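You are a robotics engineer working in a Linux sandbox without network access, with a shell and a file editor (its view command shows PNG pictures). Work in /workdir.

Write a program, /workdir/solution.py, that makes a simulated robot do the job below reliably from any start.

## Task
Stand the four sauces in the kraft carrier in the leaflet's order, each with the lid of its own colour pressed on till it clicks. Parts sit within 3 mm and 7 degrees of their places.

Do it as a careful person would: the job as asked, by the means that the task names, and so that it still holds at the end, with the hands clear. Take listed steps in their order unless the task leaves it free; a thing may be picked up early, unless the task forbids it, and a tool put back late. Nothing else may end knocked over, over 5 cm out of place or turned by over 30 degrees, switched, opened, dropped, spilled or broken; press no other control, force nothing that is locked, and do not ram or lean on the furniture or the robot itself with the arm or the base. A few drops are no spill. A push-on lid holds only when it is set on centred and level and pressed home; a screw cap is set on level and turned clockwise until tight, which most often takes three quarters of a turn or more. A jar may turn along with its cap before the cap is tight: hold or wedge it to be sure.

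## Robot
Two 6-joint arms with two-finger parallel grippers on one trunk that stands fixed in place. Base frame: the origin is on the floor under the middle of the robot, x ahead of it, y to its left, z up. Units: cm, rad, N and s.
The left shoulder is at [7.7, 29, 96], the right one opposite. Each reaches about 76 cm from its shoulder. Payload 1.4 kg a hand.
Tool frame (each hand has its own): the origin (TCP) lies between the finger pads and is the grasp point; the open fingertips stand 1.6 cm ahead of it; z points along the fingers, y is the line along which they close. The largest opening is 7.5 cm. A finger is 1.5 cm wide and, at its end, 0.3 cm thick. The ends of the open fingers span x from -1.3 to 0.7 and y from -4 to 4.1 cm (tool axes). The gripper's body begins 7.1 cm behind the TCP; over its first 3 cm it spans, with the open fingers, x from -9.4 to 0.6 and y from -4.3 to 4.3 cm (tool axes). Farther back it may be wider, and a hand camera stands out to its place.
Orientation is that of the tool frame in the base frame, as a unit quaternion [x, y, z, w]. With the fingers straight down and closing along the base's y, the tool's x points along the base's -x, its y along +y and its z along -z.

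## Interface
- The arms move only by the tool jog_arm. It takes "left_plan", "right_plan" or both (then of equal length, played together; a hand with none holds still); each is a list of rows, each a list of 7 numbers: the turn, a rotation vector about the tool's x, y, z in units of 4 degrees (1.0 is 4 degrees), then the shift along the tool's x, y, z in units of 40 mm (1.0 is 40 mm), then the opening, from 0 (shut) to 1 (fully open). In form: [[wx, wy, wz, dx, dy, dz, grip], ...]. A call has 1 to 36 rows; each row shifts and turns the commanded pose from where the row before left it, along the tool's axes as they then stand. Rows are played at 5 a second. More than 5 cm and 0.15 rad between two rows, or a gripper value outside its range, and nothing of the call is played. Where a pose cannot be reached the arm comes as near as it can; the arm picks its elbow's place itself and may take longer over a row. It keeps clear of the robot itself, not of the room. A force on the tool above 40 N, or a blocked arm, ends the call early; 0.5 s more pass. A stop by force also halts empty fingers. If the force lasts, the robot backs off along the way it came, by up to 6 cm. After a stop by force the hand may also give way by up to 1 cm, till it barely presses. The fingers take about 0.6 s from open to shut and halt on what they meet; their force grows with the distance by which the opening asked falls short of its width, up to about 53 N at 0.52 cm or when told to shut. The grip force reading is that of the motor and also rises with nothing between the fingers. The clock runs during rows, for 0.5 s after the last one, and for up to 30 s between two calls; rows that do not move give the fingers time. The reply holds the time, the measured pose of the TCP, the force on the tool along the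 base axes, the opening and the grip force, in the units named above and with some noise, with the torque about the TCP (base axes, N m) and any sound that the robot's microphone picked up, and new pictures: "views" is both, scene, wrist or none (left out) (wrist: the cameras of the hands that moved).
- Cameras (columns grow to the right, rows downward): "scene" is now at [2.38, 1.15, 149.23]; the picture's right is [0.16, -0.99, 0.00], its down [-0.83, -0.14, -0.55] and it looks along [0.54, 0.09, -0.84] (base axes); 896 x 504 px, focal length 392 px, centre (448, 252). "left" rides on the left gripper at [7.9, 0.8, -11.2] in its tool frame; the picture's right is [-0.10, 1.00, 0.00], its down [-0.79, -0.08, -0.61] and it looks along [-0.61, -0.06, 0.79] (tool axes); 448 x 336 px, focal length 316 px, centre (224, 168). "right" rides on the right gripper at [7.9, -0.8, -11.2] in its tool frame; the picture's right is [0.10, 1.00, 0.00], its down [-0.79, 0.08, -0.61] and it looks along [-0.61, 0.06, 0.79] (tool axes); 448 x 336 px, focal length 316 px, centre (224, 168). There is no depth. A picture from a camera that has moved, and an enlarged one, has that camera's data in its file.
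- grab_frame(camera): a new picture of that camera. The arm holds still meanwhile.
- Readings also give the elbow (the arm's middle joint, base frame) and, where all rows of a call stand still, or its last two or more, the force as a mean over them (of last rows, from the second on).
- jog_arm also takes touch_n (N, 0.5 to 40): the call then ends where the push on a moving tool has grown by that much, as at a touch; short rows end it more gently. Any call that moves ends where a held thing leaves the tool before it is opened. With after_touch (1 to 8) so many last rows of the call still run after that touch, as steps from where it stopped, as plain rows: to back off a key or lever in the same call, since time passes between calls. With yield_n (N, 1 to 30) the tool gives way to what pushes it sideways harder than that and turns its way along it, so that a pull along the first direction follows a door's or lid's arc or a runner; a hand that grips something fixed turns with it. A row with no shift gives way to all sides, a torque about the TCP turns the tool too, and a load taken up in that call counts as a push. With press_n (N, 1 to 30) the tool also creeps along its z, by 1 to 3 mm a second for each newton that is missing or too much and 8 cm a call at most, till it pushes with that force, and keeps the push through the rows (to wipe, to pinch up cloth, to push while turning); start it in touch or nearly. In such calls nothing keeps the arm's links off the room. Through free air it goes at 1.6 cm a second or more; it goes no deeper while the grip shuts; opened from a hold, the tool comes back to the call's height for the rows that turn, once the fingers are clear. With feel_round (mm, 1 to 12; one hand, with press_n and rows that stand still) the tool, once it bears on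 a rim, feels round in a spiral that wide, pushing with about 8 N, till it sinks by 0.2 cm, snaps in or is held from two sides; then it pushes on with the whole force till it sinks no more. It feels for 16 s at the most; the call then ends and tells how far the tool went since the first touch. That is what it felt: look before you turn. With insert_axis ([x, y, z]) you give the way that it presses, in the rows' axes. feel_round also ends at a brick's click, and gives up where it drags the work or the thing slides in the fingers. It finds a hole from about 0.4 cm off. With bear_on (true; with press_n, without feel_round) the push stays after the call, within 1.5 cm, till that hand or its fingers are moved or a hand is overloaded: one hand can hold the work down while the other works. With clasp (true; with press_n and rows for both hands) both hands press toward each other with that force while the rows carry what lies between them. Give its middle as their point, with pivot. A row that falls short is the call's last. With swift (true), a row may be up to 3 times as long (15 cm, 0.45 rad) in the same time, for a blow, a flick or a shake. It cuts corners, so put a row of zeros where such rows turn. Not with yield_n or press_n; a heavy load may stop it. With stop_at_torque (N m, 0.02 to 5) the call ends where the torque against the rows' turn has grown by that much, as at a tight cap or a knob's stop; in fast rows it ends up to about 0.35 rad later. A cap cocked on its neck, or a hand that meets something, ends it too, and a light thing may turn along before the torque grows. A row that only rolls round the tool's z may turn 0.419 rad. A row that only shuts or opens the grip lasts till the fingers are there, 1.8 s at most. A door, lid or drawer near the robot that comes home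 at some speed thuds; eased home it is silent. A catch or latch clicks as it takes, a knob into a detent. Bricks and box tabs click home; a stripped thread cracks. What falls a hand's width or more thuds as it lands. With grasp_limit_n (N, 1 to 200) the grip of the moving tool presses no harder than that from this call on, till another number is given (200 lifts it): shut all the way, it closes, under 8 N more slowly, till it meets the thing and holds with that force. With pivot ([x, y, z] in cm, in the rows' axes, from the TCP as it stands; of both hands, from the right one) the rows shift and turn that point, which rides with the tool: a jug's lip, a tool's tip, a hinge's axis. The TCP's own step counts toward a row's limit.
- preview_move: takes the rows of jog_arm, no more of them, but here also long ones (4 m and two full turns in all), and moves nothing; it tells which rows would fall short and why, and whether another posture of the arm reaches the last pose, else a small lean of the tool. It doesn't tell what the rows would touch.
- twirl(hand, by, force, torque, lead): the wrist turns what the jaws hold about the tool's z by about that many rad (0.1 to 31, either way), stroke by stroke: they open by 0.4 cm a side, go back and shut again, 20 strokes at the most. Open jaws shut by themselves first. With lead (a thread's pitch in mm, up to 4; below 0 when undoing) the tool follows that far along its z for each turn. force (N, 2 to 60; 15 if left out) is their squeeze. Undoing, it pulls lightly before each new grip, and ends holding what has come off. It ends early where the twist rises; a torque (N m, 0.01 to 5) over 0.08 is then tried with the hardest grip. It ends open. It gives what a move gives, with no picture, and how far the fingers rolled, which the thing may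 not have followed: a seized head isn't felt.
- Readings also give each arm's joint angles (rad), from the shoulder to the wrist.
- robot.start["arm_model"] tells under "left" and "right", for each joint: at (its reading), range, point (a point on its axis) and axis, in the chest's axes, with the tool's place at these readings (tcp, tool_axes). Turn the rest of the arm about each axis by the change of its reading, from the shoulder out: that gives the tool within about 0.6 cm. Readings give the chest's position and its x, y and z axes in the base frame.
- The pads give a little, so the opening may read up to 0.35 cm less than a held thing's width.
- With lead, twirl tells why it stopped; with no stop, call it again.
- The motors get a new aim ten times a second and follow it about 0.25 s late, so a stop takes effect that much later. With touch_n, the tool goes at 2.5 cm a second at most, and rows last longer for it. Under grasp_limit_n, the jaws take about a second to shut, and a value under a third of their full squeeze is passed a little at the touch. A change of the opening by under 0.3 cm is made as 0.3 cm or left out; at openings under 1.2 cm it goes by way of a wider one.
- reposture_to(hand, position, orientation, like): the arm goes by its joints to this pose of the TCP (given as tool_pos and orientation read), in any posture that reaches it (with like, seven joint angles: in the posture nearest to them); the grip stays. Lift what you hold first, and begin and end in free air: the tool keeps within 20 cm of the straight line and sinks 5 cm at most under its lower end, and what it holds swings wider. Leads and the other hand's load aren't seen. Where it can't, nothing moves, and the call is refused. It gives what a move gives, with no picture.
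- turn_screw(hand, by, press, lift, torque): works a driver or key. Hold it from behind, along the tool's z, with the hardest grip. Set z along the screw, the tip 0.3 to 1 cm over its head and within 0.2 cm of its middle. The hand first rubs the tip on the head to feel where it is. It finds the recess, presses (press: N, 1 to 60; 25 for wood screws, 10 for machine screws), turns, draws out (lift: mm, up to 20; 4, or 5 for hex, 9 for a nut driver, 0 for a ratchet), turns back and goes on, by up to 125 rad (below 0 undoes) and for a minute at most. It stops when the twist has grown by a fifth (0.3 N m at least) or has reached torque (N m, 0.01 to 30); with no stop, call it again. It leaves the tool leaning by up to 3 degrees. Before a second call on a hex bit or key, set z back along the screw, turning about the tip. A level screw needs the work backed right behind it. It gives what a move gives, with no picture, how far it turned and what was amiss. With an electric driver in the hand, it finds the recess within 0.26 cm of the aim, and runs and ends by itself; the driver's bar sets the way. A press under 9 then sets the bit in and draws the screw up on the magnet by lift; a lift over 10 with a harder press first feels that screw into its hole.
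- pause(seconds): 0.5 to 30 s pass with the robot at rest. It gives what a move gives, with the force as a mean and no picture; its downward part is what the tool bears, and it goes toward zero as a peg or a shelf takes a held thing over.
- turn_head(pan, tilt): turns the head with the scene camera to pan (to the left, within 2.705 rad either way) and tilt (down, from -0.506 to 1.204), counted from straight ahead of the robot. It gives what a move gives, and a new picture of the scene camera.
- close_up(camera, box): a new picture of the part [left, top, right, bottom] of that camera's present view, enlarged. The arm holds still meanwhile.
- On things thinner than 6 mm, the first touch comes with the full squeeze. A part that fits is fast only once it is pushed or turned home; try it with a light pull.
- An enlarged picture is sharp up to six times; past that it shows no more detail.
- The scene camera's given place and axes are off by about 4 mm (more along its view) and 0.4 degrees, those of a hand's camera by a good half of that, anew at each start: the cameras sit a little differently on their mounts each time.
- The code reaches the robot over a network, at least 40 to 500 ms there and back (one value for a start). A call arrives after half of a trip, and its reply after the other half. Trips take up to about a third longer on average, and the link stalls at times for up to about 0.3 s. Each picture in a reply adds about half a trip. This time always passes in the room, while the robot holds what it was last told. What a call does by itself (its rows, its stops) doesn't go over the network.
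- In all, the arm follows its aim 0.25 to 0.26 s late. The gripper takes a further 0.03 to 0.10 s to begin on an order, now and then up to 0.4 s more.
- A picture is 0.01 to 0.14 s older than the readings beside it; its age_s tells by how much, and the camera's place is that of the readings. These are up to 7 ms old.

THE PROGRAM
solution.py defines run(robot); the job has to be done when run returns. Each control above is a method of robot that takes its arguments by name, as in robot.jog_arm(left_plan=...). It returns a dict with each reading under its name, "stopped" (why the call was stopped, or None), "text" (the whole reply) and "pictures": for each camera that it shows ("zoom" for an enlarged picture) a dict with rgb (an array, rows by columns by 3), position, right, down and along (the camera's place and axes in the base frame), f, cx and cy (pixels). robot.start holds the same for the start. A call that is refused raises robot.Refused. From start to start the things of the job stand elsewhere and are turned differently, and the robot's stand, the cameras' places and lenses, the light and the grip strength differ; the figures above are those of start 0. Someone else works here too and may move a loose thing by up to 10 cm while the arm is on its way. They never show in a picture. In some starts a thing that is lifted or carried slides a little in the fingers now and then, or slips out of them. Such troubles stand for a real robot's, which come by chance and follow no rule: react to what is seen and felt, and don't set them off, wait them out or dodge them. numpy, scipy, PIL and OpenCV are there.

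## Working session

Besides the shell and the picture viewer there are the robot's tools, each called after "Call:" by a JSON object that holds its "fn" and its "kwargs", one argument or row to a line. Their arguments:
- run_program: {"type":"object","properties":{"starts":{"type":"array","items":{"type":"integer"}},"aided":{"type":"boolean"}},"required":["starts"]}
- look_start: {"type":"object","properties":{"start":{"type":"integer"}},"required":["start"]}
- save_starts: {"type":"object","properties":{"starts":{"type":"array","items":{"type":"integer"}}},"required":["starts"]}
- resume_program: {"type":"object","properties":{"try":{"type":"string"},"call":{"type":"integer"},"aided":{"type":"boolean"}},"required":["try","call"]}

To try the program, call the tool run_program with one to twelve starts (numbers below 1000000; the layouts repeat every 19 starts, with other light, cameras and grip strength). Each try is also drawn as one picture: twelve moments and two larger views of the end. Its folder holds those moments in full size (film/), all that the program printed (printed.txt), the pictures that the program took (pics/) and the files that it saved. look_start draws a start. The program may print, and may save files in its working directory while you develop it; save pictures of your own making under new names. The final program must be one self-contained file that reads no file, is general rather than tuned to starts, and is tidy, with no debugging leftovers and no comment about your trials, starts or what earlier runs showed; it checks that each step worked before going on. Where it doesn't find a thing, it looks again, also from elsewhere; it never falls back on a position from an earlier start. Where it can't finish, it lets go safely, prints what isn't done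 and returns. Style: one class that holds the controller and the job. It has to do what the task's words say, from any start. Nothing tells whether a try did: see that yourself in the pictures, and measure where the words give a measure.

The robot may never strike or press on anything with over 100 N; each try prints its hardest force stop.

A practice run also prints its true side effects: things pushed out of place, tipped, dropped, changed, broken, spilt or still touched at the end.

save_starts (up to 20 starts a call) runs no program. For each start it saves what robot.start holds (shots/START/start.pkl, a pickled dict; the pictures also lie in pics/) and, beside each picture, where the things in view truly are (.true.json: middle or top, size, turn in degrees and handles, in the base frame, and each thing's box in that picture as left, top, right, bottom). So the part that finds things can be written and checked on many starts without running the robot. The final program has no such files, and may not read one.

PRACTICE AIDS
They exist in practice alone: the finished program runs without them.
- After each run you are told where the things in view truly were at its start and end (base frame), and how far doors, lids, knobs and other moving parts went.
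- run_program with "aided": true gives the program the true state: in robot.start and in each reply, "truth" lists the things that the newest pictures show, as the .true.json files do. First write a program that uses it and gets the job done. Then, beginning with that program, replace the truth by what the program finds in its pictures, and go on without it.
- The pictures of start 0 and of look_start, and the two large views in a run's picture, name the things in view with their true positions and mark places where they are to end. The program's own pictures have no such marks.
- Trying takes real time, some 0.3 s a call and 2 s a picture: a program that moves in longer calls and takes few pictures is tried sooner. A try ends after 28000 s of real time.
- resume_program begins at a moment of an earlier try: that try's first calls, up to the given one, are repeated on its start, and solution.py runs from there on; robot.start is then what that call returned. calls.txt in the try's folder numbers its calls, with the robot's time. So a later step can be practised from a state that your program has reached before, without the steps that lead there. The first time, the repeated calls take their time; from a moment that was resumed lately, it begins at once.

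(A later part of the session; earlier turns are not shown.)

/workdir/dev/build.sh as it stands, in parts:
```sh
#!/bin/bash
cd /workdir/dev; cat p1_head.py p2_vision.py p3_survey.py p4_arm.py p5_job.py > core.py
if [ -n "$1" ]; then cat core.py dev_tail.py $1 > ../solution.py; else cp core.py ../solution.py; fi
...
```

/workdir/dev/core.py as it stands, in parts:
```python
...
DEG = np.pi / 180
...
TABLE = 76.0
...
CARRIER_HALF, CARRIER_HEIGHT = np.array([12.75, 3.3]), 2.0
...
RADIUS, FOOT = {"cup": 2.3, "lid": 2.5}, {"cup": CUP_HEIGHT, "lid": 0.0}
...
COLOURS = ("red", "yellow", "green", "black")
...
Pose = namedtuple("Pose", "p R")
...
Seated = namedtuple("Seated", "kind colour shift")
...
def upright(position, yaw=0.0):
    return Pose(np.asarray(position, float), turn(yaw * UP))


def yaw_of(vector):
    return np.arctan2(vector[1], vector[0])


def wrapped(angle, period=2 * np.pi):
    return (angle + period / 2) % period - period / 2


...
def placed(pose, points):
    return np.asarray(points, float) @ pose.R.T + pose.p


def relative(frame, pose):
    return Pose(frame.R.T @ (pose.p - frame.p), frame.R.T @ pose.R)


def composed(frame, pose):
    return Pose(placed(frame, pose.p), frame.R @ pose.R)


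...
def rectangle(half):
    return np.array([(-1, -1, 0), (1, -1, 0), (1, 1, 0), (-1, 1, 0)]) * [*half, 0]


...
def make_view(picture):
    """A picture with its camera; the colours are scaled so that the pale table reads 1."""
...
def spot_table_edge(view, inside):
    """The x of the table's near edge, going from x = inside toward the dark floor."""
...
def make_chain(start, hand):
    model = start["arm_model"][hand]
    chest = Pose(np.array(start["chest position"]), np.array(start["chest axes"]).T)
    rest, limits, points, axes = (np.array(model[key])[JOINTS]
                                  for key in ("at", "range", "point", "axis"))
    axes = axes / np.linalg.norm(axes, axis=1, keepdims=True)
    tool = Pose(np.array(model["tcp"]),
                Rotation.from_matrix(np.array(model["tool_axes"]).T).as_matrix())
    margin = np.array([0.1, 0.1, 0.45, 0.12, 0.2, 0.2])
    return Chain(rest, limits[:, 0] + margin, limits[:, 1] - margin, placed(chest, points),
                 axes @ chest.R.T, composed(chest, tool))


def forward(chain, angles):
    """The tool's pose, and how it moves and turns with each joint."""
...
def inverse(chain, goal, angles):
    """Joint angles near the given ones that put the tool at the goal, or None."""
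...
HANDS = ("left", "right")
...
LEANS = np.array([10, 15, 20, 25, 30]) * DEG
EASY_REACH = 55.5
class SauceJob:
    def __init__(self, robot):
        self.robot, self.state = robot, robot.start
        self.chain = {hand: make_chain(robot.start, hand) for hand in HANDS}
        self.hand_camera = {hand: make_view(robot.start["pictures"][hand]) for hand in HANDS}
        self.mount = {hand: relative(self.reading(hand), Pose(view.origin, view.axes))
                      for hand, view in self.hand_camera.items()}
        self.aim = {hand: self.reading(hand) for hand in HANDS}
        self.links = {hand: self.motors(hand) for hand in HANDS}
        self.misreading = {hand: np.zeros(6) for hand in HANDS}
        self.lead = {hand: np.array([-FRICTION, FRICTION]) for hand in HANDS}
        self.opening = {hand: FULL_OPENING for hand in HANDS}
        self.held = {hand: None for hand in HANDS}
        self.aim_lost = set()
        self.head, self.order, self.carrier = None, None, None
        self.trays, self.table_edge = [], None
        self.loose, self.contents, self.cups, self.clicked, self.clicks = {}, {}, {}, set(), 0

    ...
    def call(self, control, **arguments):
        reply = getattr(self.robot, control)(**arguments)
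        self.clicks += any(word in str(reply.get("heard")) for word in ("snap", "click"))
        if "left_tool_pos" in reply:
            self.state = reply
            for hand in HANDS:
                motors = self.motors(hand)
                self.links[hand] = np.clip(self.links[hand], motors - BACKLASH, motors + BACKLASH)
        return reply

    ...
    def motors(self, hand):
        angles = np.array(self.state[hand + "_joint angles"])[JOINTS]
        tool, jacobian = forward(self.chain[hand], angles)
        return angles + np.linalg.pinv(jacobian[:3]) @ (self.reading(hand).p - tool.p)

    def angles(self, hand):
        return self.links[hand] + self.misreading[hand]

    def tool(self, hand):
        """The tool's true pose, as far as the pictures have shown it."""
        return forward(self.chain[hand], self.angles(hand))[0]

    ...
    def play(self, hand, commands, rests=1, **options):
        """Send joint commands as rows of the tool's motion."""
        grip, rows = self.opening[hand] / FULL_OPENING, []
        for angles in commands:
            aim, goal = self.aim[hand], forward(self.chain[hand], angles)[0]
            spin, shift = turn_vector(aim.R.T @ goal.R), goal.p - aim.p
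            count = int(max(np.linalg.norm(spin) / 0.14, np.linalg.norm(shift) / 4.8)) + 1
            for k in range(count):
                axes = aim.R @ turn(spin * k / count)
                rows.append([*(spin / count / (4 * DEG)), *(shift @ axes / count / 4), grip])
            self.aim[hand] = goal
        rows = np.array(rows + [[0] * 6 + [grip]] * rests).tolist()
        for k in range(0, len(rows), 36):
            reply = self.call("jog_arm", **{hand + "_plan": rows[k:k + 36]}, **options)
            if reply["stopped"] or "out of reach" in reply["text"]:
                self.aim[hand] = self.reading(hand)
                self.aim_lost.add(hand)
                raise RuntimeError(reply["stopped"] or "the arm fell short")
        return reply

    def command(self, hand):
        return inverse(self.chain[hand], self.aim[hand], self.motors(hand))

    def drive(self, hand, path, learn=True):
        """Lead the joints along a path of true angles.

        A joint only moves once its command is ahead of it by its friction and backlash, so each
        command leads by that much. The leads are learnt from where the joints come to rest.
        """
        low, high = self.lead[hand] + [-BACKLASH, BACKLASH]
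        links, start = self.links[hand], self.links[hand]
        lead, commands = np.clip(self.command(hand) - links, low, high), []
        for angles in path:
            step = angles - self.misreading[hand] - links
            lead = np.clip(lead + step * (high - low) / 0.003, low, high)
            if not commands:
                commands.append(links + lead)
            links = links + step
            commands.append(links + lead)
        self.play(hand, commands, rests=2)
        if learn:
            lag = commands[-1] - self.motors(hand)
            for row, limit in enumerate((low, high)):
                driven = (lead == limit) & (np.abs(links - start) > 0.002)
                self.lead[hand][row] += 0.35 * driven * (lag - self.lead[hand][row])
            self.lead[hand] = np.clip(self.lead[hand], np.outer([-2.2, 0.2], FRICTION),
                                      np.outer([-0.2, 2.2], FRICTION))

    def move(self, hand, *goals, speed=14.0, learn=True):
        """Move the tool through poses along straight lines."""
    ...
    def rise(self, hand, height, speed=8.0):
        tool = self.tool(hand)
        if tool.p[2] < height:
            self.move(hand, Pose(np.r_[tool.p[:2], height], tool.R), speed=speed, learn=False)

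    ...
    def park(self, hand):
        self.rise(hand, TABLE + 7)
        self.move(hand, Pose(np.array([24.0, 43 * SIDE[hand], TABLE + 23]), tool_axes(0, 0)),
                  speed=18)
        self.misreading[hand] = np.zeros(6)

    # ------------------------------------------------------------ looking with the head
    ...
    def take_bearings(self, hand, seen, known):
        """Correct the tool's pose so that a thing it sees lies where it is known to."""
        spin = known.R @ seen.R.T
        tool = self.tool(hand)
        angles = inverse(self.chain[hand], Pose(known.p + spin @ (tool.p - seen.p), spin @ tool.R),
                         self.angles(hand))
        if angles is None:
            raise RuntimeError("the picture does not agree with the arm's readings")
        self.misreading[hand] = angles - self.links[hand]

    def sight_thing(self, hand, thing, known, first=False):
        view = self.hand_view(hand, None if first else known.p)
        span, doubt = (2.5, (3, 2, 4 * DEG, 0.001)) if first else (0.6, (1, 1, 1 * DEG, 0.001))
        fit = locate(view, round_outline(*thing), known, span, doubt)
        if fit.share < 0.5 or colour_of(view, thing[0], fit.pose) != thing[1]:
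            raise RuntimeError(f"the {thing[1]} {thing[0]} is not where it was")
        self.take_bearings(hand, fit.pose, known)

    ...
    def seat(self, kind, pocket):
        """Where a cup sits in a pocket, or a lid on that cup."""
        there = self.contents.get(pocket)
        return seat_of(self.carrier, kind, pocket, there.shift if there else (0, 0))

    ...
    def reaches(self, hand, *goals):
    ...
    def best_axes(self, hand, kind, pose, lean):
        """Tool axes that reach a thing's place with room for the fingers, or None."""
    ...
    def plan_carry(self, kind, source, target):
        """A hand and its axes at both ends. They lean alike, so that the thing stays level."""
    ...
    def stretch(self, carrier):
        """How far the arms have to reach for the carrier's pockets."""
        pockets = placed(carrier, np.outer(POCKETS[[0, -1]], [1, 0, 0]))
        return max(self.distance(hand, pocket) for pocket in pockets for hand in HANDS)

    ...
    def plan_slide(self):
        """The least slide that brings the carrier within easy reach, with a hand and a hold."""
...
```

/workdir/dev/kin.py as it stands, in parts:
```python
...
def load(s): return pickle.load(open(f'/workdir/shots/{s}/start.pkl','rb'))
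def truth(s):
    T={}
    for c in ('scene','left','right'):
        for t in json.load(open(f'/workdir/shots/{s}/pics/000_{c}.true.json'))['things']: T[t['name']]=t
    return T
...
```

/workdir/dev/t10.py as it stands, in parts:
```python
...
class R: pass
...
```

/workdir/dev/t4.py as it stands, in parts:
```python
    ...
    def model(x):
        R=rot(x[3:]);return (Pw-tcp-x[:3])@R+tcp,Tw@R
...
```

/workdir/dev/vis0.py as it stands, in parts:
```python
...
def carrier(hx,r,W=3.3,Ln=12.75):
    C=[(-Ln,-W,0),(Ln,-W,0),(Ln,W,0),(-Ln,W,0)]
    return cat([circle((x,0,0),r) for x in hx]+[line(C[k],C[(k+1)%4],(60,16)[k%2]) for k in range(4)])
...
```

```bash
cd /workdir/dev; sed -n 321,620p p5_job.py; cat dev_tail.py e6.py rep.sh
```

```text
                raise RuntimeError("the carrier has been moved")
            if first or far.share > fit.share + 0.15:
                fit = far
        if fit.share < 0.45:
            raise RuntimeError("the carrier is not where it was")
        self.take_bearings(hand, fit.pose, self.carrier)

    # ------------------------------------------------------------ planning

    def seat(self, kind, pocket):
        """Where a cup sits in a pocket, or a lid on that cup."""
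        there = self.contents.get(pocket)
        return seat_of(self.carrier, kind, pocket, there.shift if there else (0, 0))

    def distance(self, hand, point):
        return np.linalg.norm((point - self.chain[hand].points[0])[:2])

    def reaches(self, hand, *goals):
        chain = self.chain[hand]
        angles = np.r_[yaw_of(goals[0].p - chain.points[0]) * chain.axes[0, 2], 0.6, 1.4, 0.9, 1.57, 0]
        for goal in goals:
            angles = inverse(chain, goal, angles)
            if angles is None or np.any(angles < chain.low) or np.any(angles > chain.high):
                return False
        return True

    def room(self, points, but=None):
        """How far points keep from the cups and lids that reach up to them."""
        things = [(kind, pose) for (kind, _), pose in self.loose.items()]
        things += [(there.kind, self.seat(there.kind, k)) for k, there in self.contents.items()]
        gaps = [9.0]
        for kind, pose in things:
            if but is None or np.linalg.norm((pose.p - but.p)[:2]) > 2:
                low = points[points[:, 2] < pose.p[2] + BODY_RINGS[kind][-1][1] + 0.3]
                gaps += list(np.linalg.norm((low - pose.p)[:, :2], axis=1) - RADIUS[kind])
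        return min(gaps)

    def best_axes(self, hand, kind, pose, lean):
        """Tool axes that reach a thing's place with room for the fingers, or None."""
        radial, best = yaw_of(pose.p - self.chain[hand].points[0]), (0.1, None)
        for offset in np.array([0, 15, -15, 30, -30, 45, -45, 60, -60]) * DEG:
            R = tool_axes(radial + offset, lean)
            tips = placed(grasp_pose(kind, pose, R), finger_tips(2 * RADIUS[kind] + 1.6))
            low = tips[tips[:, 2] < self.carrier.p[2]]
            room = min([self.room(tips, pose), *outside_box(self.carrier, CARRIER_HALF, low)])
            merit = min(room, 1.0) - 0.3 * abs(offset)
            if merit > best[0] and self.reaches(hand, *(grasp_pose(kind, pose, R, rise)
                                                       for rise in (0, 7))):
                best = (merit, R)
        return best[1]

    def plan_carry(self, kind, source, target):
        """A hand and its axes at both ends. They lean alike, so that the thing stays level."""
        for lean in LEANS:
            for hand in HANDS if source.p[1] > 0 else HANDS[::-1]:
                axes = [self.best_axes(hand, kind, pose, lean) for pose in (source, target)]
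                if all(R is not None for R in axes):
                    return hand, *axes
        return None

    def free_places(self, kind):
        """Places where a thing can stand clear of all else, the nearest to both arms first."""
        spots = [np.array([x, y, TABLE]) for x in np.arange(self.table_edge + 6, 52, 2.0)
                 for y in np.arange(-40, 41, 2.0)]
        places = []
        for spot in sorted(spots, key=lambda spot: max(self.distance(hand, spot) for hand in HANDS)):
            rims = np.array([outside_box(tray, TRAY_HALF, spot) for tray in self.trays] + [9])
            if (self.room(spot[None]) > 5 and np.abs(rims).min() > 4
                    and outside_box(self.carrier, CARRIER_HALF, spot) > 7):
                places.append(upright(spot + (FOOT[kind] + TRAY_FLOOR * (rims.min() < 0)) * UP))
        return places

    def stretch(self, carrier):
        """How far the arms have to reach for the carrier's pockets."""
        pockets = placed(carrier, np.outer(POCKETS[[0, -1]], [1, 0, 0]))
        return max(self.distance(hand, pocket) for pocket in pockets for hand in HANDS)

    def room_for_carrier(self, carrier):
        rim = placed(carrier, CARRIER_RIM)
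        return min(self.room(rim - CARRIER_HEIGHT * UP), rim[:, 0].min() - self.table_edge,
                   *(outside_box(tray, TRAY_HALF, rim).min() for tray in self.trays))

    def plan_slide(self):
        """The least slide that brings the carrier within easy reach, with a hand and a hold."""
        yaw = yaw_of(self.carrier.R[:, 0])
        slides = list(itertools.product(np.arange(-21, 4, 1.5), np.arange(-12, 13, 1.5),
                                        np.arange(-75, 76, 15) * DEG))
        slid = lambda slide, part: upright(self.carrier.p + part * np.r_[slide[:2], 0],
                                           yaw + part * slide[2])
        costs = [max(self.stretch(slid(slide, 1)), EASY_REACH - 3)
                 + 0.08 * (np.hypot(*slide[:2]) + 12 * abs(slide[2])) for slide in slides]
        room = min(self.room_for_carrier(self.carrier), 1.5) - 0.1
        for k in np.argsort(costs):
            if costs[k] > self.stretch(self.carrier) - 1:
                break
            path = [slid(slides[k], part) for part in np.linspace(0, 1, 7)]
            if all(self.room_for_carrier(pose) > room for pose in path[::-1]):
                for hold, width in carrier_holds(self.contents):
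                    for hand in HANDS:
                        poses = [composed(pose, hold) for pose in path[::3]]
                        poses += [Pose(pose.p + 7 * UP, pose.R) for pose in poses[::-2]]
                        if self.reaches(hand, *poses):
                            return hand, hold, width, path
        return None

    # ------------------------------------------------------------ handling

    def slide_carrier(self, hand, hold, width, path):
        at = lambda rise: composed(upright(rise * UP), composed(self.carrier, hold))
        self.opening[hand] = min(width + 1.6, FULL_OPENING)
        self.move(hand, at(7))
        self.sight_carrier(hand, self.hand_view(hand), first=True)
        self.move(hand, at(2), speed=6)
        self.sight_carrier(hand, self.hand_view(hand))
        self.nudge(hand, np.zeros(3), at(0).p, 0.1)
        self.move(hand, at(0), speed=3)
        self.sight_carrier(hand, self.hand_view(hand))
        hold = relative(self.carrier, self.tool(hand))
        self.grip(hand, 0, GRIP_FORCE["carrier"])
        if abs(self.width(hand) - width) > 0.6:
            raise RuntimeError("the fingers missed the carrier")
        self.move(hand, *(composed(pose, hold) for pose in path[2::2]), speed=6, learn=False)
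        self.carrier = path[-1]
        self.grip(hand, width + 1.6)
        self.rise(hand, TABLE + 7, speed=5)
        self.park(hand)

    def pick(self, hand, thing, pose, R):
        """Take a thing; for a lid the fingertips go down till they touch what it lies on."""
        kind = thing[0]
        self.opening[hand] = 2 * RADIUS[kind] + 1.8
        self.move(hand, grasp_pose(kind, pose, R, 6))
        self.sight_thing(hand, thing, pose, first=True)
        goal, sink, too_high = grasp_pose(kind, pose, R), *{"cup": (0, 0.4), "lid": (0.2, 0.8)}[kind]
        for _ in range(3):
            self.move(hand, grasp_pose(kind, pose, R, 2.0), speed=8)
            self.sight_thing(hand, thing, pose)
            self.nudge(hand, GRASP[kind][0], pose.p, 0.2)
            self.move(hand, grasp_pose(kind, pose, R, -sink), speed=4, learn=False)
            self.sight_thing(hand, thing, pose)
            miss = self.tool(hand).p - goal.p
            if np.linalg.norm(miss[:2]) < 0.4 and miss[2] < too_high:
                break
        grasp = relative(self.tool(hand), pose)
        self.grip(hand, 0, GRIP_FORCE[kind])
        if abs(self.width(hand) - 2 * RADIUS[kind]) > 0.6:
            raise RuntimeError(f"the fingers missed the {thing[1]} {kind}")
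        self.held[hand] = Load(*thing, grasp, pose)
        self.sight_held(hand, self.hand_view(hand, pose.p), first=True)

    def over(self, hand, place, R, rise):
        """The tool's pose, close to the axes R, that holds its thing level over a place."""
        grasp = self.held[hand].grasp
        R = turn(np.cross(R @ grasp.R[:, 2], UP)) @ R
        return Pose(place.p + rise * UP - R @ grasp.p, R)

    def held_off(self, hand, place):
        """The pose of the thing in a hand, seen from a place."""
        return relative(upright(place.p), composed(self.tool(hand), self.held[hand].grasp))

    def line_up(self, hand, seat, first=False):
        view = self.sight_held(hand, self.hand_view(hand, None if first else seat.p, 1.3))
        self.sight_carrier(hand, view, first)

    def let_go(self, hand):
        self.grip(hand, self.width(hand) + 1.3)
        self.held[hand] = None
        self.rise(hand, self.tool(hand).p[2] + 4, speed=5)

    def carry(self, hand, place, R, least_rise):
        """Carry the held thing to above a place, just high enough to clear all else."""
        load = self.held[hand]
        height = TABLE + FOOT[load.kind] + 5.5
        self.rise(hand, height - (self.tool(hand).R @ load.grasp.p)[2])
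        self.move(hand, self.over(hand, place, R, max(height - place.p[2], least_rise)))

    def put_down(self, hand, back=True):
        """Set the held thing down where it was taken from, or else on a free place."""
        load = self.held[hand]
        lean = np.arccos(-load.grasp.R[2, 2])
        back &= outside_box(self.carrier, CARRIER_HALF, load.source.p) > 0
        for place in [load.source] * int(back) + self.free_places(load.kind):
            R = self.best_axes(hand, load.kind, place, lean)
            if R is not None:
                self.carry(hand, place, R, 0)
                self.move(hand, self.over(hand, place, R, -0.4), speed=3, learn=False)
                return self.let_go(hand)
        raise RuntimeError("there is no free place")

    def set_cup(self, hand, seat, R):
        self.move(hand, self.over(hand, seat, R, 2.5), speed=6)
        self.line_up(hand, seat)
        self.nudge(hand, self.held[hand].grasp.p, seat.p, 0.1)
        self.move(hand, self.over(hand, seat, R, -0.2), speed=2.5, learn=False)
        self.line_up(hand, seat)
        off = self.held_off(hand, seat)
        return np.linalg.norm(off.p[:2]) < 0.35 and off.p[2] < 0.4 and lean_of(off.R) < 8 * DEG

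    def set_lid(self, hand, seat, R):
        self.move(hand, self.over(hand, seat, R, 1.6), speed=5)
        self.line_up(hand, seat)
        self.nudge(hand, self.held[hand].grasp.p, seat.p, 0.05)
        clicks = self.clicks
        self.move(hand, self.over(hand, seat, R, 0.2), speed=2, learn=False)
        self.line_up(hand, seat)
        off = self.held_off(hand, seat)
        centred = np.linalg.norm(off.p[:2]) < 0.4 and lean_of(off.R) < 6 * DEG
        return self.clicks > clicks or centred and self.press(hand, 33)

    def fetch(self, kind, pocket):
        """Bring a pocket its cup, or that cup its lid."""
        colour = self.order[pocket]
        thing, seat = (kind, colour), self.seat(kind, pocket)
        home = next((k for k, there in self.contents.items() if there[:2] == thing), None)
        source = self.loose.get(thing) if home is None else self.seat(kind, home)
        if source is None:
            raise RuntimeError(f"the {colour} {kind} is not to be seen")
        direct = self.plan_carry(kind, source, seat)
        plan = direct or self.plan_carry(kind, source, source)
        if plan is None:
            raise RuntimeError(f"no hand reaches the {colour} {kind}")
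        hand, R_source, R_seat = plan
        self.pick(hand, thing, source, R_source)
        self.loose.pop(thing, None)
        if home is not None:
            self.contents[home] = self.contents[home]._replace(kind="cup", colour=self.cups[home])
            if kind == "cup":
                del self.contents[home], self.cups[home]
        if direct:
            self.carry(hand, seat, R_seat, 4.0 if kind == "cup" else 5.5)
            self.set_home(hand, pocket, seat, R_seat)
        else:
            self.put_down(hand, back=False)
        self.park(hand)

    def set_home(self, hand, pocket, seat, R):
        kind, colour = self.held[hand][:2]
        self.line_up(hand, seat, first=True)
        for _ in range(3):
            if (self.set_cup if kind == "cup" else self.set_lid)(hand, seat, R):
                self.contents[pocket], self.cups[pocket] = Seated(kind, colour, (0, 0)), colour
                self.clicked |= {colour} if kind == "lid" else set()
                return self.let_go(hand)
            self.move(hand, self.over(hand, seat, R, 3.5), speed=4)
            self.line_up(hand, seat)
        raise RuntimeError(f"the {colour} {kind} does not go home")

    # ------------------------------------------------------------ the job as a whole

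    def steps_left(self):
        """The leaflet's steps that are still to do: all the cups, then all the lids."""
        order = self.order or [None] * 4
        return ([("cup", k) for k, colour in enumerate(order) if self.cups.get(k, "") != colour]
                + [("lid", k) for k, colour in enumerate(order)
                   if self.contents.get(k, ())[:2] != ("lid", colour) or colour not in self.clicked])

    def clear_hands(self):
        """Put down what is held and take both hands out of the way."""
        for hand in HANDS:
            if self.held[hand] and self.width(hand) < 2 * RADIUS[self.held[hand].kind] - 1:
                self.held[hand] = None
            if not self.held[hand] and self.opening[hand] == 0:
                self.grip(hand, self.width(hand) + 1.3)
            self.rise(hand, TABLE + 9)
            if hand in self.aim_lost:
                self.renew_aim(hand)
            if self.held[hand]:
                self.put_down(hand)
            self.park(hand)

    def work(self):
        troubles, cleared = 0, False
        for _ in range(30):
            try:
                if not cleared:
                    self.clear_hands()
                    cleared = True
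                self.survey((0.0, 0.3, -0.3)[troubles % 3])
                steps = self.steps_left()
                if not steps:
                    return
                slide = self.stretch(self.carrier) > EASY_REACH and self.plan_slide()
                if slide:
                    self.slide_carrier(*slide)
                else:
                    self.fetch(*steps[0])
                troubles = 0
            except (RuntimeError, self.robot.Refused) as trouble:
                print("Trouble:", trouble)
                troubles, cleared = troubles + 1, False
                if troubles > 4:
                    break
        self.clear_hands()


# ---------------------------------------------------------------- dev harness
import pickle, traceback, sys, time
np.set_printoptions(precision=2, suppress=True, linewidth=170)
STD = {'stopped', 'text', 'truth', 'pictures', 'time', 'chest position', 'chest axes', 'head pan, tilt', 'taken'}
VERBOSE = False
CASES = []; JOB = None
_round, _carrier, _locate, _seated = round_outline, carrier_outline, locate, seated_thing
def round_outline(kind, colour, offset=(0, 0, 0), count=72):
    o = _round(kind, colour, offset, count); o.spec = ('round', kind, colour); return o
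def carrier_outline(contents):
    o = _carrier(contents); o.spec = ('carrier', {k: tuple(t) for k, t in contents.items()}); return o
def overlay(view, outline, fit, text):
    im = np.clip(view.rgb * 190, 0, 255).astype(np.uint8)
    im[cv2.morphologyEx(view.free, cv2.MORPH_GRADIENT, np.ones((2, 2))) > 0] = (60, 60, 255)
    P = traced(view, outline, fit.pose)[0]
    for u in project(view, P[in_sight(view, P)]): cv2.circle(im, tuple(np.round(u).astype(int).tolist()), 1, (0, 255, 255), -1)
    cv2.putText(im, text, (4, 16), 0, 0.55, (255, 0, 255), 2)
    return im
def locate(view, outline, expected, span, doubt, yaws=(0,)):
    fit = _locate(view, outline, expected, span, doubt, yaws)
    who = sys._getframe(1).f_code.co_name
    k = len(CASES)
    CASES.append(dict(who=who, pic=JOB.pic, origin=view.origin, axes=view.axes, free=np.packbits(view.free), spec=outline.spec,
                      expected=tuple(expected), span=span, doubt=doubt, yaws=yaws, fit=(tuple(fit.pose), fit.share, fit.seen), T=dict(JOB.T)))
    if who == '<genexpr>': who = CASES[-1]['who'] = 'slid'
    if who not in ('loose_thing', 'slid'):
        print(f' [{k}] {who} c{JOB.n} share {fit.share:.2f} seen {fit.seen:.2f} dp', fit.pose.p - expected.p, 'dw', turn_vector(fit.pose.R @ expected.R.T) / DEG)
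    return fit
_refine = refine
def refine(view, outline, pose, expected, doubt, reaches=(0.4, 0.25, 0.15, 0.1)):
    fit = _refine(view, outline, pose, expected, doubt, reaches)
    who = sys._getframe(1).f_code.co_name
    if who in ('sight_held', 'sight_carrier'):
        k = len(CASES)
        CASES.append(dict(who=who, pic=JOB.pic, origin=view.origin, axes=view.axes, free=np.packbits(view.free), spec=outline.spec,
                          expected=tuple(expected), span=0, doubt=doubt, yaws=(0,), fit=(tuple(fit.pose), fit.share, fit.seen), T=dict(JOB.T)))
        print(f' [{k}] ~{who} c{JOB.n} share {fit.share:.2f} seen {fit.seen:.2f} dp', fit.pose.p - expected.p, 'dw', turn_vector(fit.pose.R @ expected.R.T) / DEG)
    return fit
SHORT = lambda n: n.split()[0] + ('_lid' if 'sauce lid' in n else '_cup' if 'portion' in n else '')
class Dev(SauceJob):
    def __init__(self, robot):
        global JOB
        JOB = self; self.log = []; self.T = {t['name']: t for t in robot.start.get('truth') or []}; self.n = 0; self.pic = None; self.pics = []
        super().__init__(robot)
    def call(self, control, **a):
        r = super().call(control, **a); self.n += 1
        for t in r.get('truth') or []: self.T[t['name']] = t
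        ex = {k: v for k, v in r.items() if k not in STD and not k.startswith(('left_', 'right_')) and 'joints allow' not in k and 'times; it' not in k}
        if ex or r.get('stopped'): print('  !!', self.n, control, r.get('stopped'), ex)
        for p in r.get('pictures', {}).values():
            self.pic = len(self.pics); self.pics.append({**p, 'rgb': cv2.imencode('.png', p['rgb'])[1], 'call': self.n, 'control': control, 'args': a, 'T': dict(self.T)})
        self.log.append((control, a, {k: v for k, v in r.items() if k not in ('pictures', 'truth')}))
        return r
    def drive(self, hand, path, learn=True):
        super().drive(hand, path, learn)
        if VERBOSE: print(f'   drive {self.n}', 'dq', np.round(1000 * (self.angles(hand) - path[-1])).astype(int), 'dp', self.tool(hand).p - forward(self.chain[hand], path[-1])[0].p)
    def nudge(self, hand, point, goal, tol):
        n = self.n; m0 = placed(self.tool(hand), point) - goal
        super().nudge(hand, point, goal, tol)
        print('   nudge', self.n - n, m0, '->', placed(self.tool(hand), point) - goal)
    def line_up(self, hand, seat, first=False):
        v = super().line_up(hand, seat, first); o = self.held_off(hand, seat)
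        print('   off', o.p, 'lean %.1f' % (lean_of(o.R) / DEG), 'F', self.state[hand + '_ft_force']); return v
    def sight_held(self, hand, view, first=False):
        a = self.held[hand].grasp; v = super().sight_held(hand, view, first); b = self.held[hand].grasp
        if not first and np.linalg.norm(a.p - b.p) > 0.15: print('   SLID', b.p - a.p, turn_vector(b.R @ a.R.T) / DEG)
        return v
    def press(self, hand, most):
        n = len(self.log); ok = super().press(hand, most)
        print('   press', ok, [tuple(round(f) for f in r[hand + '_ft_force']) for _, _, r in self.log[n:]]); return ok
    def grip(self, hand, opening, force=None):
        super().grip(hand, opening, force); print('   grip', hand, opening, force, '->', self.width(hand), self.state[hand + '_gripper_force'])
    def plan_carry(self, kind, source, target):
        r = super().plan_carry(kind, source, target)
        if r is None: print('PLAN none', source.p, target.p); return None
        h, a, b = r
        off = [round(wrapped(yaw_of(-R[:, 0]) - yaw_of(p.p - self.chain[h].points[0])) / DEG) for R, p in ((a, source), (b, target))]
        print('PLAN', kind, h, 'lean %.0f' % (np.arccos(-a[2, 2]) / DEG), off, source.p, target.p); return h, a, b
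    def plan_slide(self):
        t = time.time(); r = super().plan_slide()
        print('SLIDE %.1fs' % (time.time() - t), self.stretch(self.carrier), r and (r[0], r[1].p, r[2], r[3][-1].p, round(yaw_of(r[3][-1].R[:, 0]) / DEG), self.stretch(r[3][-1])))
        return r
    def survey(self, pan):
        try: super().survey(pan)
        finally:
            if self.carrier: print('SURVEY c%d t=%.0f' % (self.n, self.state['time']), self.carrier.p, round(yaw_of(self.carrier.R[:, 0]) / DEG), ' '.join(f'{k}:{t.colour[0]}{t.kind[0]}({t.shift[0]:.2f},{t.shift[1]:.2f})' for k, t in self.contents.items()), sorted(c[0] + k[0] for k, c in self.loose))
            self.true()
    def true(self):
        c = self.T.get('kraft cup carrier')
        if not c: return
        C = upright(c['centre'], c['yaw'] * DEG); out = []
        for n, t in self.T.items():
            if 'sauce' in n:
                q = (np.array(t['centre']) - C.p) @ C.R
                if abs(q[1]) < 4 and abs(q[0]) < 13: out.append(f"{SHORT(n)} {q[0] - POCKETS[np.abs(POCKETS - q[0]).argmin()]:.2f},{q[1]:.2f},z{t['centre'][2]} t{t['tilt']}")
                elif t['tilt'] > 3: out.append(f"{SHORT(n)} TILT {t['tilt']} {t['centre']}")
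        print('   TRUE carrier', c['centre'], c['yaw'], c['tilt'], ' | '.join(out))
    def save(self): pickle.dump(dict(log=self.log, pics=self.pics, cases=CASES), open('log.pkl', 'wb'))
VERBOSE = True
def run(robot):
    j = Dev(robot)
    try: j.work()
    except Exception: traceback.print_exc(file=sys.stdout)
    print('LEFT', j.steps_left())
    j.save()
    print((' ' * 99 + '\n') * 40)
#!/bin/bash
cd /workdir/runs; for d in $1_start*; do echo "== $d  snaps $(grep -c "'snap'" $d/printed.txt) $(grep -o 't=[0-9]*' $d/printed.txt | tail -1)"; grep -E "Trouble|!!|Error|press False|SLID |LEFT \[\(|PLAN none|not done" $d/printed.txt | grep -v "{'heard': 'snap'}" | cut -c1-${2:-170}; grep TRUE $d/printed.txt | tail -1 | sed 's/ | /\n/g' | grep -vE "z(78.0|79.4) t[01]$" ; done
```

```bash
cd /workdir; cut -c1-220 runs/013_start6/printed.txt | tail -70
```

```text
 [249] find_carrier c233 share 0.82 seen 1.00 dp [ 0.01 -0.01 -0.02] dw [ 0.01  0.01 -0.01]
SURVEY c235 t=401 [40.66 -5.84 78.  ] -124 0:rc(0.05,0.04) 1:yc(0.02,0.06) 2:gc(-0.03,0.04) ['bc', 'bl', 'gl', 'rl', 'yl']
   TRUE carrier [40.6, -5.6, 77.0] -123.0 0 red_cup 0.01,0.17,z78.0 t0 | yellow_cup -0.06,0.09,z78.0 t0 | green_cup -0.13,0.02,z78.0 t0
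PLAN cup left lean 15 [0, -30] [40.4  21.7  79.93] [ 35.51 -13.58  79.7 ]
   drive 236 dq [ 2 -1  0  1  5 -2] dp [-0.01  0.04  0.02]
 [260] sight_thing c237 share 0.99 seen 1.00 dp [-0.1   0.23  0.18] dw [ 1.22 -0.39  0.  ]
   drive 238 dq [-2 -1 -1 -1 -5 -3] dp [ 0.1  -0.02  0.08]
 [261] sight_thing c239 share 0.94 seen 1.00 dp [-0.19 -0.07 -0.04] dw [-0.24  0.11 -0.  ]
   drive 240 dq [1 0 5 0 2 3] dp [-0.2   0.02 -0.12]
   nudge 1 [0.29 0.04 2.12] -> [-0.2   0.03  1.97]
   drive 241 dq [ 1 -3 -1  1  4 -2] dp [0.06 0.01 0.11]
 [262] sight_thing c242 share 0.96 seen 1.00 dp [-0.05 -0.03 -0.04] dw [-0.01 -0.03  0.  ]
   grip left 0 10 -> 4.33 6.9
 [263] ~sight_held c244 share 0.96 seen 1.00 dp [ 0.04 -0.06  0.1 ] dw [-0.36 -1.04  0.  ]
   drive 245 dq [ 0 -4 10 -4  0  0] dp [-0.23  0.06 -0.11]
   drive 246 dq [  1   2 -18   3  -1   1] dp [ 0.11 -0.27  0.36]
 [265] ~sight_held c247 share 0.97 seen 1.00 dp [-0.   -0.02 -0.02] dw [ 0.17 -0.29 -0.  ]
 [266] ~sight_carrier c247 share 0.76 seen 0.24 dp [-0.07 -0.45  0.4 ] dw [-1.12  0.06  0.42]
 [267] sight_carrier c247 share 0.96 seen 0.24 dp [-0.01 -0.58  0.17] dw [-2.65 -0.39 -0.33]
 [268] ~sight_carrier c247 share 0.25 seen 0.10 dp [ 0.1  -0.07  0.07] dw [ 0.17 -0.15 -0.58]
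 [269] ~sight_carrier c247 share 0.40 seen 0.32 dp [0.01 0.07 0.02] dw [-0.42 -0.45  0.07]
Trouble: the picture does not agree with the arm's readings
   drive 248 dq [-4  0  0  2  4  2] dp [-0.01  0.2   0.01]
   drive 249 dq [  2 -15  -3  19   1   2] dp [-0.13 -0.02  0.51]
   grip left 5.63 None -> 5.62 0.1
   drive 251 dq [ 0 -4 17 -6 -1  0] dp [-0.42  0.06 -0.27]
   drive 252 dq [ 3  6 11 -2  5  2] dp [-0.17 -0.09 -0.36]
   drive 253 dq [-1  8 -5 -2 -2 -3] dp [ 0.17 -0.09 -0.05]
LEFT [('cup', 3), ('lid', 0), ('lid', 1), ('lid', 2), ('lid', 3)]
                                                                                                   
                                                                                                   
                                                                                                   
                                                                                                   
                                                                                                   
                                                                                                   
                                                                                                   
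                                                                                                   
                                                                                                   
                                                                                                   
                                                                                                   
                                                                                                   
                                                                                                   
                                                                                                   
                                                                                                   
                                                                                                   
                                                                                                   
                                                                                                   
                                                                                                   
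                                                                                                   
                                                                                                   
                                                                                                   
                                                                                                   
                                                                                                   
                                                                                                   
                                                                                                   
                                                                                                   
                                                                                                   
                                                                                                   
                                                                                                   
                                                                                                   
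                                                                                                   
                                                                                                   
                                                                                                   
                                                                                                   
                                                                                                   
                                                                                                   
                                                                                                   
                                                                                                   
                                                                                                   
```

```bash
cd /workdir; grep -E "PLAN|SLIDE|Trouble|SURVEY" runs/013_start6/printed.txt | cut -c1-200; cat > dev/t31.py <<'EOF'
import pickle,sys,numpy as np
L=pickle.load(open(f'/workdir/runs/{sys.argv[1]}/log.pkl','rb'))['log']
for i in range(int(sys.argv[2]),int(sys.argv[3])):
    c,a,r=L[i]
    if 'left_tool_pos' in r: print(i+1,c,r['left_tool_pos'],r['left_joint angles'],r['right_joint angles'])
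EOF
python3 dev/t31.py 013_start6 240 252; python3 - <<'EOF'
import pickle
s=pickle.load(open('/workdir/shots/6/start.pkl','rb'))
print(s['arm_model']['left'])
EOF
```

```text
SURVEY c7 t=5 [46.63 -6.86 78.  ] -19  ['bc', 'bl', 'gc', 'gl', 'rc', 'rl', 'yc', 'yl']
SLIDE 1.5s 63.52460006290733 ('right', array([-0.38,  0.  ,  0.76]), np.float64(6.6), array([40.63, -5.36, 78.  ]), 56, np.float64(52.1243943514011))
SURVEY c24 t=36 [40.49 -5.67 78.  ] -124  ['bc', 'bl', 'gc', 'gl', 'rc', 'rl', 'yc', 'yl']
PLAN cup left lean 10 [0, 0] [48.82 13.65 79.89] [45.68  2.05 79.7 ]
Trouble: the red cup is not where it was
SURVEY c35 t=54 [40.51 -5.68 78.  ] -124  ['bc', 'bl', 'gc', 'gl', 'rc', 'rl', 'yc', 'yl']
PLAN cup left lean 10 [15, 0] [45.88 17.65 79.77] [45.69  2.04 79.7 ]
SURVEY c64 t=97 [40.55 -5.73 78.  ] -124 0:rc(0.06,0.04) ['bc', 'bl', 'gc', 'gl', 'rl', 'yc', 'yl']
PLAN cup left lean 10 [0, -45] [40.99 13.76 79.65] [42.3  -3.16 79.7 ]
SURVEY c97 t=148 [40.56 -5.75 78.  ] -124 0:rc(0.06,0.04) 1:yc(0.02,0.07) ['bc', 'bl', 'gc', 'gl', 'rl', 'yl']
PLAN cup left lean 10 [0, -30] [51.39 23.52 79.88] [38.82 -8.31 79.7 ]
Trouble: the picture does not agree with the arm's readings
SURVEY c118 t=189 [40.57 -5.76 78.  ] -124 0:rc(0.06,0.04) 1:yc(0.01,0.07) ['bc', 'bl', 'gc', 'gl', 'rl', 'yl']
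PLAN cup left lean 10 [0, -30] [51.23 23.44 79.83] [38.83 -8.32 79.7 ]
SURVEY c145 t=235 [40.66 -5.83 78.  ] -124 0:rc(0.06,0.04) 1:yc(0.01,0.06) 2:gc(-0.03,0.04) ['bc', 'bl', 'gl', 'rl', 'yl']
PLAN cup left lean 15 [0, -30] [40.86 21.64 80.05] [ 35.51 -13.57  79.7 ]
Trouble: the picture does not agree with the arm's readings
SURVEY c167 t=276 [40.66 -5.84 78.  ] -124 0:rc(0.05,0.04) 1:yc(0.01,0.06) 2:gc(-0.04,0.04) ['bc', 'bl', 'gl', 'rl', 'yl']
PLAN cup left lean 15 [0, -30] [40.84 21.69 79.9 ] [ 35.51 -13.58  79.7 ]
Trouble: the picture does not agree with the arm's readings
SURVEY c190 t=317 [40.66 -5.81 78.  ] -124 0:rc(0.05,0.04) 1:yc(0.01,0.05) 2:gc(-0.04,0.04) ['bc', 'bl', 'gl', 'rl', 'yl']
PLAN cup left lean 15 [0, -30] [40.61 21.7  79.89] [ 35.51 -13.56  79.7 ]
Trouble: the picture does not agree with the arm's readings
SURVEY c213 t=359 [40.66 -5.84 78.  ] -124 0:rc(0.06,0.04) 1:yc(0.01,0.06) 2:gc(-0.04,0.04) ['bc', 'bl', 'gl', 'rl', 'yl']
PLAN cup left lean 15 [0, -30] [40.47 21.55 80.07] [ 35.51 -13.58  79.7 ]
Trouble: the picture does not agree with the arm's readings
SURVEY c235 t=401 [40.66 -5.84 78.  ] -124 0:rc(0.05,0.04) 1:yc(0.02,0.06) 2:gc(-0.03,0.04) ['bc', 'bl', 'gl', 'rl', 'yl']
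PLAN cup left lean 15 [0, -30] [40.4  21.7  79.93] [ 35.51 -13.58  79.7 ]
Trouble: the picture does not agree with the arm's readings
241 jog_arm [39.68, 21.77, 80.53] [0.251, 0.414, 0.0, 2.049, 0.415, 1.597, 0.005] [-0.538, -0.059, 0.0, 1.841, 1.36, 1.571, -0.529]
243 jog_arm [39.63, 21.8, 80.43] [0.251, 0.414, 0.0, 2.053, 0.412, 1.597, 0.005] [-0.538, -0.059, 0.0, 1.843, 1.36, 1.571, -0.529]
245 jog_arm [39.48, 21.87, 85.42] [0.251, 0.305, 0.0, 1.976, 0.597, 1.597, 0.005] [-0.538, -0.059, 0.0, 1.843, 1.36, 1.571, -0.531]
246 jog_arm [35.2, -13.61, 85.96] [0.99, 1.117, 0.0, 0.581, 1.215, 1.47, -0.508] [-0.539, -0.061, 0.0, 1.845, 1.36, 1.571, -0.531]
248 jog_arm [39.72, 22.25, 85.53] [0.237, 0.321, 0.0, 1.948, 0.625, 1.597, 0.007] [-0.539, -0.061, 0.0, 1.845, 1.36, 1.571, -0.531]
249 jog_arm [39.48, 21.73, 80.57] [0.25, 0.421, 0.0, 2.037, 0.442, 1.588, 0.007] [-0.539, -0.063, 0.0, 1.847, 1.36, 1.571, -0.531]
250 jog_arm [39.5, 21.81, 80.64] [0.248, 0.417, 0.0, 2.035, 0.443, 1.59, 0.007] [-0.539, -0.063, 0.0, 1.847, 1.36, 1.571, -0.531]
251 jog_arm [39.13, 21.79, 84.44] [0.25, 0.33, 0.0, 1.984, 0.586, 1.587, 0.005] [-0.539, -0.063, 0.0, 1.847, 1.36, 1.571, -0.531]
252 jog_arm [23.43, 42.9, 98.69] [-0.515, -0.061, 0.0, 1.862, 1.353, 1.599, -0.52] [-0.539, -0.063, 0.0, 1.847, 1.36, 1.571, -0.531]
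{'at': [-0.42935, 0.11502, 0.0, 1.72578, 1.32017, 1.59226, -0.41678], 'range': [[-2.58309, 3.01942], [-1.53589, 2.05949], [0.0, 0.0], [0.03491, 3.05433], [-1.53589, 1.53589], [0.03491, 3.10669], [-2.05949, 2.05949]], 'point': [[6.0, 30.0, -4.09], [7.82, 30.83, 0.0], [7.82, 30.83, 0.0], [10.57, 32.09, 26.23], [33.5, 42.59, 25.48], [36.96, 44.17, 18.0], [33.27, 42.57, 14.55]], 'axis': [[0.0, 0.0, -1.0], [-0.4163, 0.9092, 0.0], [0.0, 0.0, 0.0], [-0.4163, 0.9092, 0.0], [-0.4163, 0.9092, 0.0], [0.9091, 0.4162, -0.0193], [0.0265, -0.0115, 0.9996]], 'slides': [False, False, False, False, False, False, False], 'tcp': [28.53, 42.67, 1.57], 'tool_axes': [[-0.9996, -0.0126, 0.0263], [-0.0123, 0.9999, 0.0118], [-0.0265, 0.0115, -0.9996]]}
```

```bash
cd /workdir/dev; cp p5_job.py p5_job_v013.py; cp p4_arm.py p4_arm_v013.py; python3 - <<'EOF'
import re
s=open('p5_job.py').read()
def rep(a,b,n=1):
    global s
    assert s.count(a)>=1,(a,s.count(a))
    if n: assert s.count(a)==n,(a,s.count(a))
    s=s.replace(a,b)
rep("""        self.chain = {hand: make_chain(robot.start, hand) for hand in HANDS}
""","""        self.model = {hand: make_chain(robot.start, hand) for hand in HANDS}
        self.chain = dict(self.model)
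""")
rep("""        self.misreading = {hand: np.zeros(6) for hand in HANDS}
""","")
rep("tool, jacobian = forward(self.chain[hand], angles)\n        return angles + np.linalg.pinv","tool, jacobian = forward(self.model[hand], angles)\n        return angles + np.linalg.pinv")
rep("""    def angles(self, hand):
        return self.links[hand] + self.misreading[hand]

""","")
rep("aim, goal = self.aim[hand], forward(self.chain[hand], angles)[0]","aim, goal = self.aim[hand], forward(self.model[hand], angles)[0]")
rep("return inverse(self.chain[hand], self.aim[hand], self.motors(hand))","return inverse(self.model[hand], self.aim[hand], self.motors(hand))")
rep("step = angles - self.misreading[hand] - links","step = angles - links")
rep("Lead the joints along a path of true angles.","Lead the joints along a path of angles.")
rep("        self.misreading[hand] = np.zeros(6)\n","")
rep("""        self.rise(hand, TABLE + 7)
        self.move(hand, Pose(np.array([24.0""","""        self.rise(hand, TABLE + 7)
        self.chain[hand] = self.model[hand]
        self.move(hand, Pose(np.array([24.0""")
a=s.index("        spin = known.R @ seen.R.T"); b=s.index("    def sight_thing")
s=s[:a]+"""        chain, tool = self.chain[hand], self.tool(hand)
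        error = relative(tool, composed(known, relative(seen, tool)))
        self.chain[hand] = chain._replace(tool=composed(chain.tool, error))

"""+s[b:]
s=s.replace("self.angles(hand)","self.links[hand]")
rep("""    def reaches(self, hand, *goals):
        chain = self.chain[hand]
""","""    def reaches(self, hand, *goals):
        chain = self.model[hand]
""")
rep("""        for lean in LEANS:
            for hand in HANDS if source.p[1] > 0 else HANDS[::-1]:
                axes = [self.best_axes(hand, kind, pose, lean) for pose in (source, target)]
                if all(R is not None for R in axes):
                    return hand, *axes
        return None
""","""        plans = []
        for lean, hand in itertools.product(LEANS, HANDS if source.p[1] > 0 else HANDS[::-1]):
            axes = [self.best_axes(hand, kind, pose, lean) for pose in (source, target)]
            if all(R is not None for R in axes):
                plans.append((hand, *axes))
            if len(plans) > self.troubles // 2:
                break
        return plans[-1] if plans else None
""")
rep("        self.aim_lost = set()\n","        self.aim_lost, self.troubles = set(), 0\n")
rep("troubles, cleared = 0, False\n        for","cleared = False\n        for")
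rep("[troubles % 3]","[self.troubles % 3]")
rep("                troubles = 0\n","                self.troubles = 0\n")
rep("troubles, cleared = troubles + 1, False\n                if troubles > 4:","self.troubles, cleared = self.troubles + 1, False\n                if self.troubles > 5:")
open('p5_job.py','w').write(s)
s=open('p4_arm.py').read()
rep("0.1, 0.1, 0.45, 0.12","0.1, 0.1, 0.72, 0.12")
open('p4_arm.py','w').write(s)
s=open('dev_tail.py').read()
s=s.replace("self.angles(hand)","self.links[hand]")
open('dev_tail.py','w').write(s)
EOF
./build.sh e6.py; cat t10.py; grep -n "misreading" core.py
```

```text
# offline: slide plans for all layouts from truth
from core import *
from kin import load, truth
import time
class R: pass
for s in range(19):
    r=R(); r.start=load(s); T=truth(s); j=SauceJob(r)
    c=T['kraft cup carrier']; j.carrier=upright([*c['centre'][:2],78],c['yaw']*DEG)
    j.trays=[upright([*t['centre'][:2],76],t['yaw']*DEG) for n,t in T.items() if 'tray' in n]
    v=make_view(r.start['pictures']['scene'])
    j.table_edge=spot_table_edge(v,min(placed(j.carrier, rectangle(CARRIER_HALF))[:, 0]))
    t=time.time(); p=j.stretch(j.carrier)>EASY_REACH and j.plan_slide()
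    print(s,'edge',round(j.table_edge,1),'stretch %.1f'%j.stretch(j.carrier),end=' ')
    if p: print('%.1fs'%(time.time()-t),p[0],np.round(p[1].p,1),p[2],'lean %.0f'%(np.arccos(-p[1].R[2,2])/DEG),np.round(p[3][-1].p-j.carrier.p,1),round(wrapped(yaw_of(p[3][-1].R[:,0])-c['yaw']*DEG)/DEG),'-> %.1f'%j.stretch(p[3][-1]))
    else: print(p)
```

```bash
cd /workdir/dev; cat > t32.py <<'EOF'
from core import *
from kin import load, truth
import sys
from multiprocessing import Pool
class R: pass
def one(s):
    r=R(); r.start=load(s); T=truth(s); j=SauceJob(r)
    c=T['kraft cup carrier']; yaw=c['yaw']*DEG
    j.carrier=upright([*c['centre'][:2],78],yaw)
    j.trays=[upright([*t['centre'][:2],76],t['yaw']*DEG) for n,t in T.items() if 'tray' in n]
    for n,t in T.items():
        if 'sauce' in n:
            k='lid' if 'sauce lid' in n else 'cup'
            j.loose[k,n.split()[0]]=upright([*t['centre'][:2],76.4+FOOT[k]])
    v=make_view(r.start['pictures']['scene'])
    j.table_edge=spot_table_edge(v,min(placed(j.carrier, rectangle(CARRIER_HALF))[:, 0]))
    s0=j.stretch(j.carrier)
    p=s0>EASY_REACH and j.plan_slide()
    if p: j.carrier=p[3][-1]
    j.carrier=upright(j.carrier.p,-np.pi/2+wrapped(yaw_of(j.carrier.R[:,0])+np.pi/2,np.pi))
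    out=[]
    for kind in ('cup','lid'):
        for k,col in enumerate(COLOURS):
            if (kind,col) not in j.loose: out.append('?'); continue
            pl=j.plan_carry(kind,j.loose[kind,col],j.seat(kind,k))
            out.append('--' if pl is None else pl[0][0]+'%.0f'%(np.arccos(-pl[1][2,2])/DEG))
            del j.loose[kind,col]; j.contents[k]=Seated(kind,col,(0,0))
    return f'{s} {s0:.1f} {p and p[0]} {j.stretch(j.carrier):.1f} '+' '.join(out)
with Pool(8) as P: print('\n'.join(P.map(one,range(19))))
EOF
python3 t32.py
```

```text
0 65.0 left 51.7 ? l10 l10 l15 r25 r10 r20 r10
1 60.0 right 52.1 l15 l10 l10 l10 r20 r10 r10 r10
2 58.2 left 52.4 l10 l10 l10 -- r10 r10 r10 r20
3 59.2 right 52.1 l20 l10 l10 l10 r10 r10 r10 r10
4 60.5 left 52.1 l10 -- l10 -- r20 r10 ? r10
5 70.1 left 52.1 l10 l10 l10 l20 r10 r10 r10 r10
6 63.3 right 52.8 l20 l15 l15 l15 r20 r10 r10 r10
7 67.9 right 52.2 l20 l15 l15 l20 r20 r10 r10 r10
8 55.9 left 52.6 l15 r30 l10 -- r20 r10 r10 r10
9 57.0 left 51.7 l10 l10 l10 r30 r10 r10 r10 r10
10 67.8 right 51.6 l15 l15 l15 l15 r15 r10 r10 r10
11 55.5 left 52.2 l10 l10 l10 l20 r10 r10 r10 r20
12 64.5 right 52.4 ? l10 l10 l20 r10 r10 r10 r10
13 67.8 left 52.4 l15 l10 l10 l20 r20 r10 r20 r10
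14 57.6 left 52.2 l10 l10 l10 l10 r20 r10 r10 r10
15 56.7 right 52.5 l20 l10 l10 l10 r15 r10 r10 r10
16 62.0 left 52.6 l10 l10 l10 -- r15 r10 r10 r10
17 68.5 right 53.6 l15 l15 l20 l20 r15 r10 r20 r10
18 60.6 left 52.3 l15 l10 l10 l10 r20 r10 r10 r10
```

```bash
cd /workdir/dev; sed -e "s/            out.append('--' if/            if pl is None: print(s,col,kind,j.loose[kind,col].p,j.seat(kind,k).p,[(h,''.join('x' if j.best_axes(h,kind,q,l) is not None else '.' for l in LEANS),round(j.distance(h,q.p),1)) for h in HANDS for q in (j.loose[kind,col],j.seat(kind,k))])\n&/" t32.py > t33.py; python3 t33.py | grep '\['
```

```text
8 black cup [30.9 29.7 79.8] [29.7383584  -2.39204481 79.7       ] [('left', '.....', np.float64(24.9)), ('left', 'xxxxx', np.float64(40.2)), ('right', '.....', np.float64(64.7)), ('right', 'xxxxx', np.float64(36.4))]
16 black cup [33.9 27.1 79.8] [ 39.84873521 -10.27734567  79.7       ] [('left', 'xx...', np.float64(28.0)), ('left', '..xxx', np.float64(52.6)), ('right', '.....', np.float64(63.6)), ('right', 'xxxxx', np.float64(39.2))]
4 yellow cup [29.2 30.  79.8] [40.61132109  0.30290982 79.7       ] [('left', '.....', np.float64(23.2)), ('left', 'xxxxx', np.float64(45.6)), ('right', '.....', np.float64(64.3)), ('right', 'xxxxx', np.float64(46.0))]
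4 black cup [28.6 38.  79.8] [29.76603672 -5.70872947 79.7       ] [('left', '.....', np.float64(24.0)), ('left', 'xxxxx', np.float64(42.9)), ('right', '.....', np.float64(71.7)), ('right', 'xxxxx', np.float64(34.0))]
2 black cup [32.6 31.4 79.8] [48.08725467  1.21327561 79.7       ] [('left', 'x....', np.float64(26.6)), ('left', '.xxxx', np.float64(51.0)), ('right', '.....', np.float64(66.9)), ('right', '..xxx', np.float64(52.4))]
```

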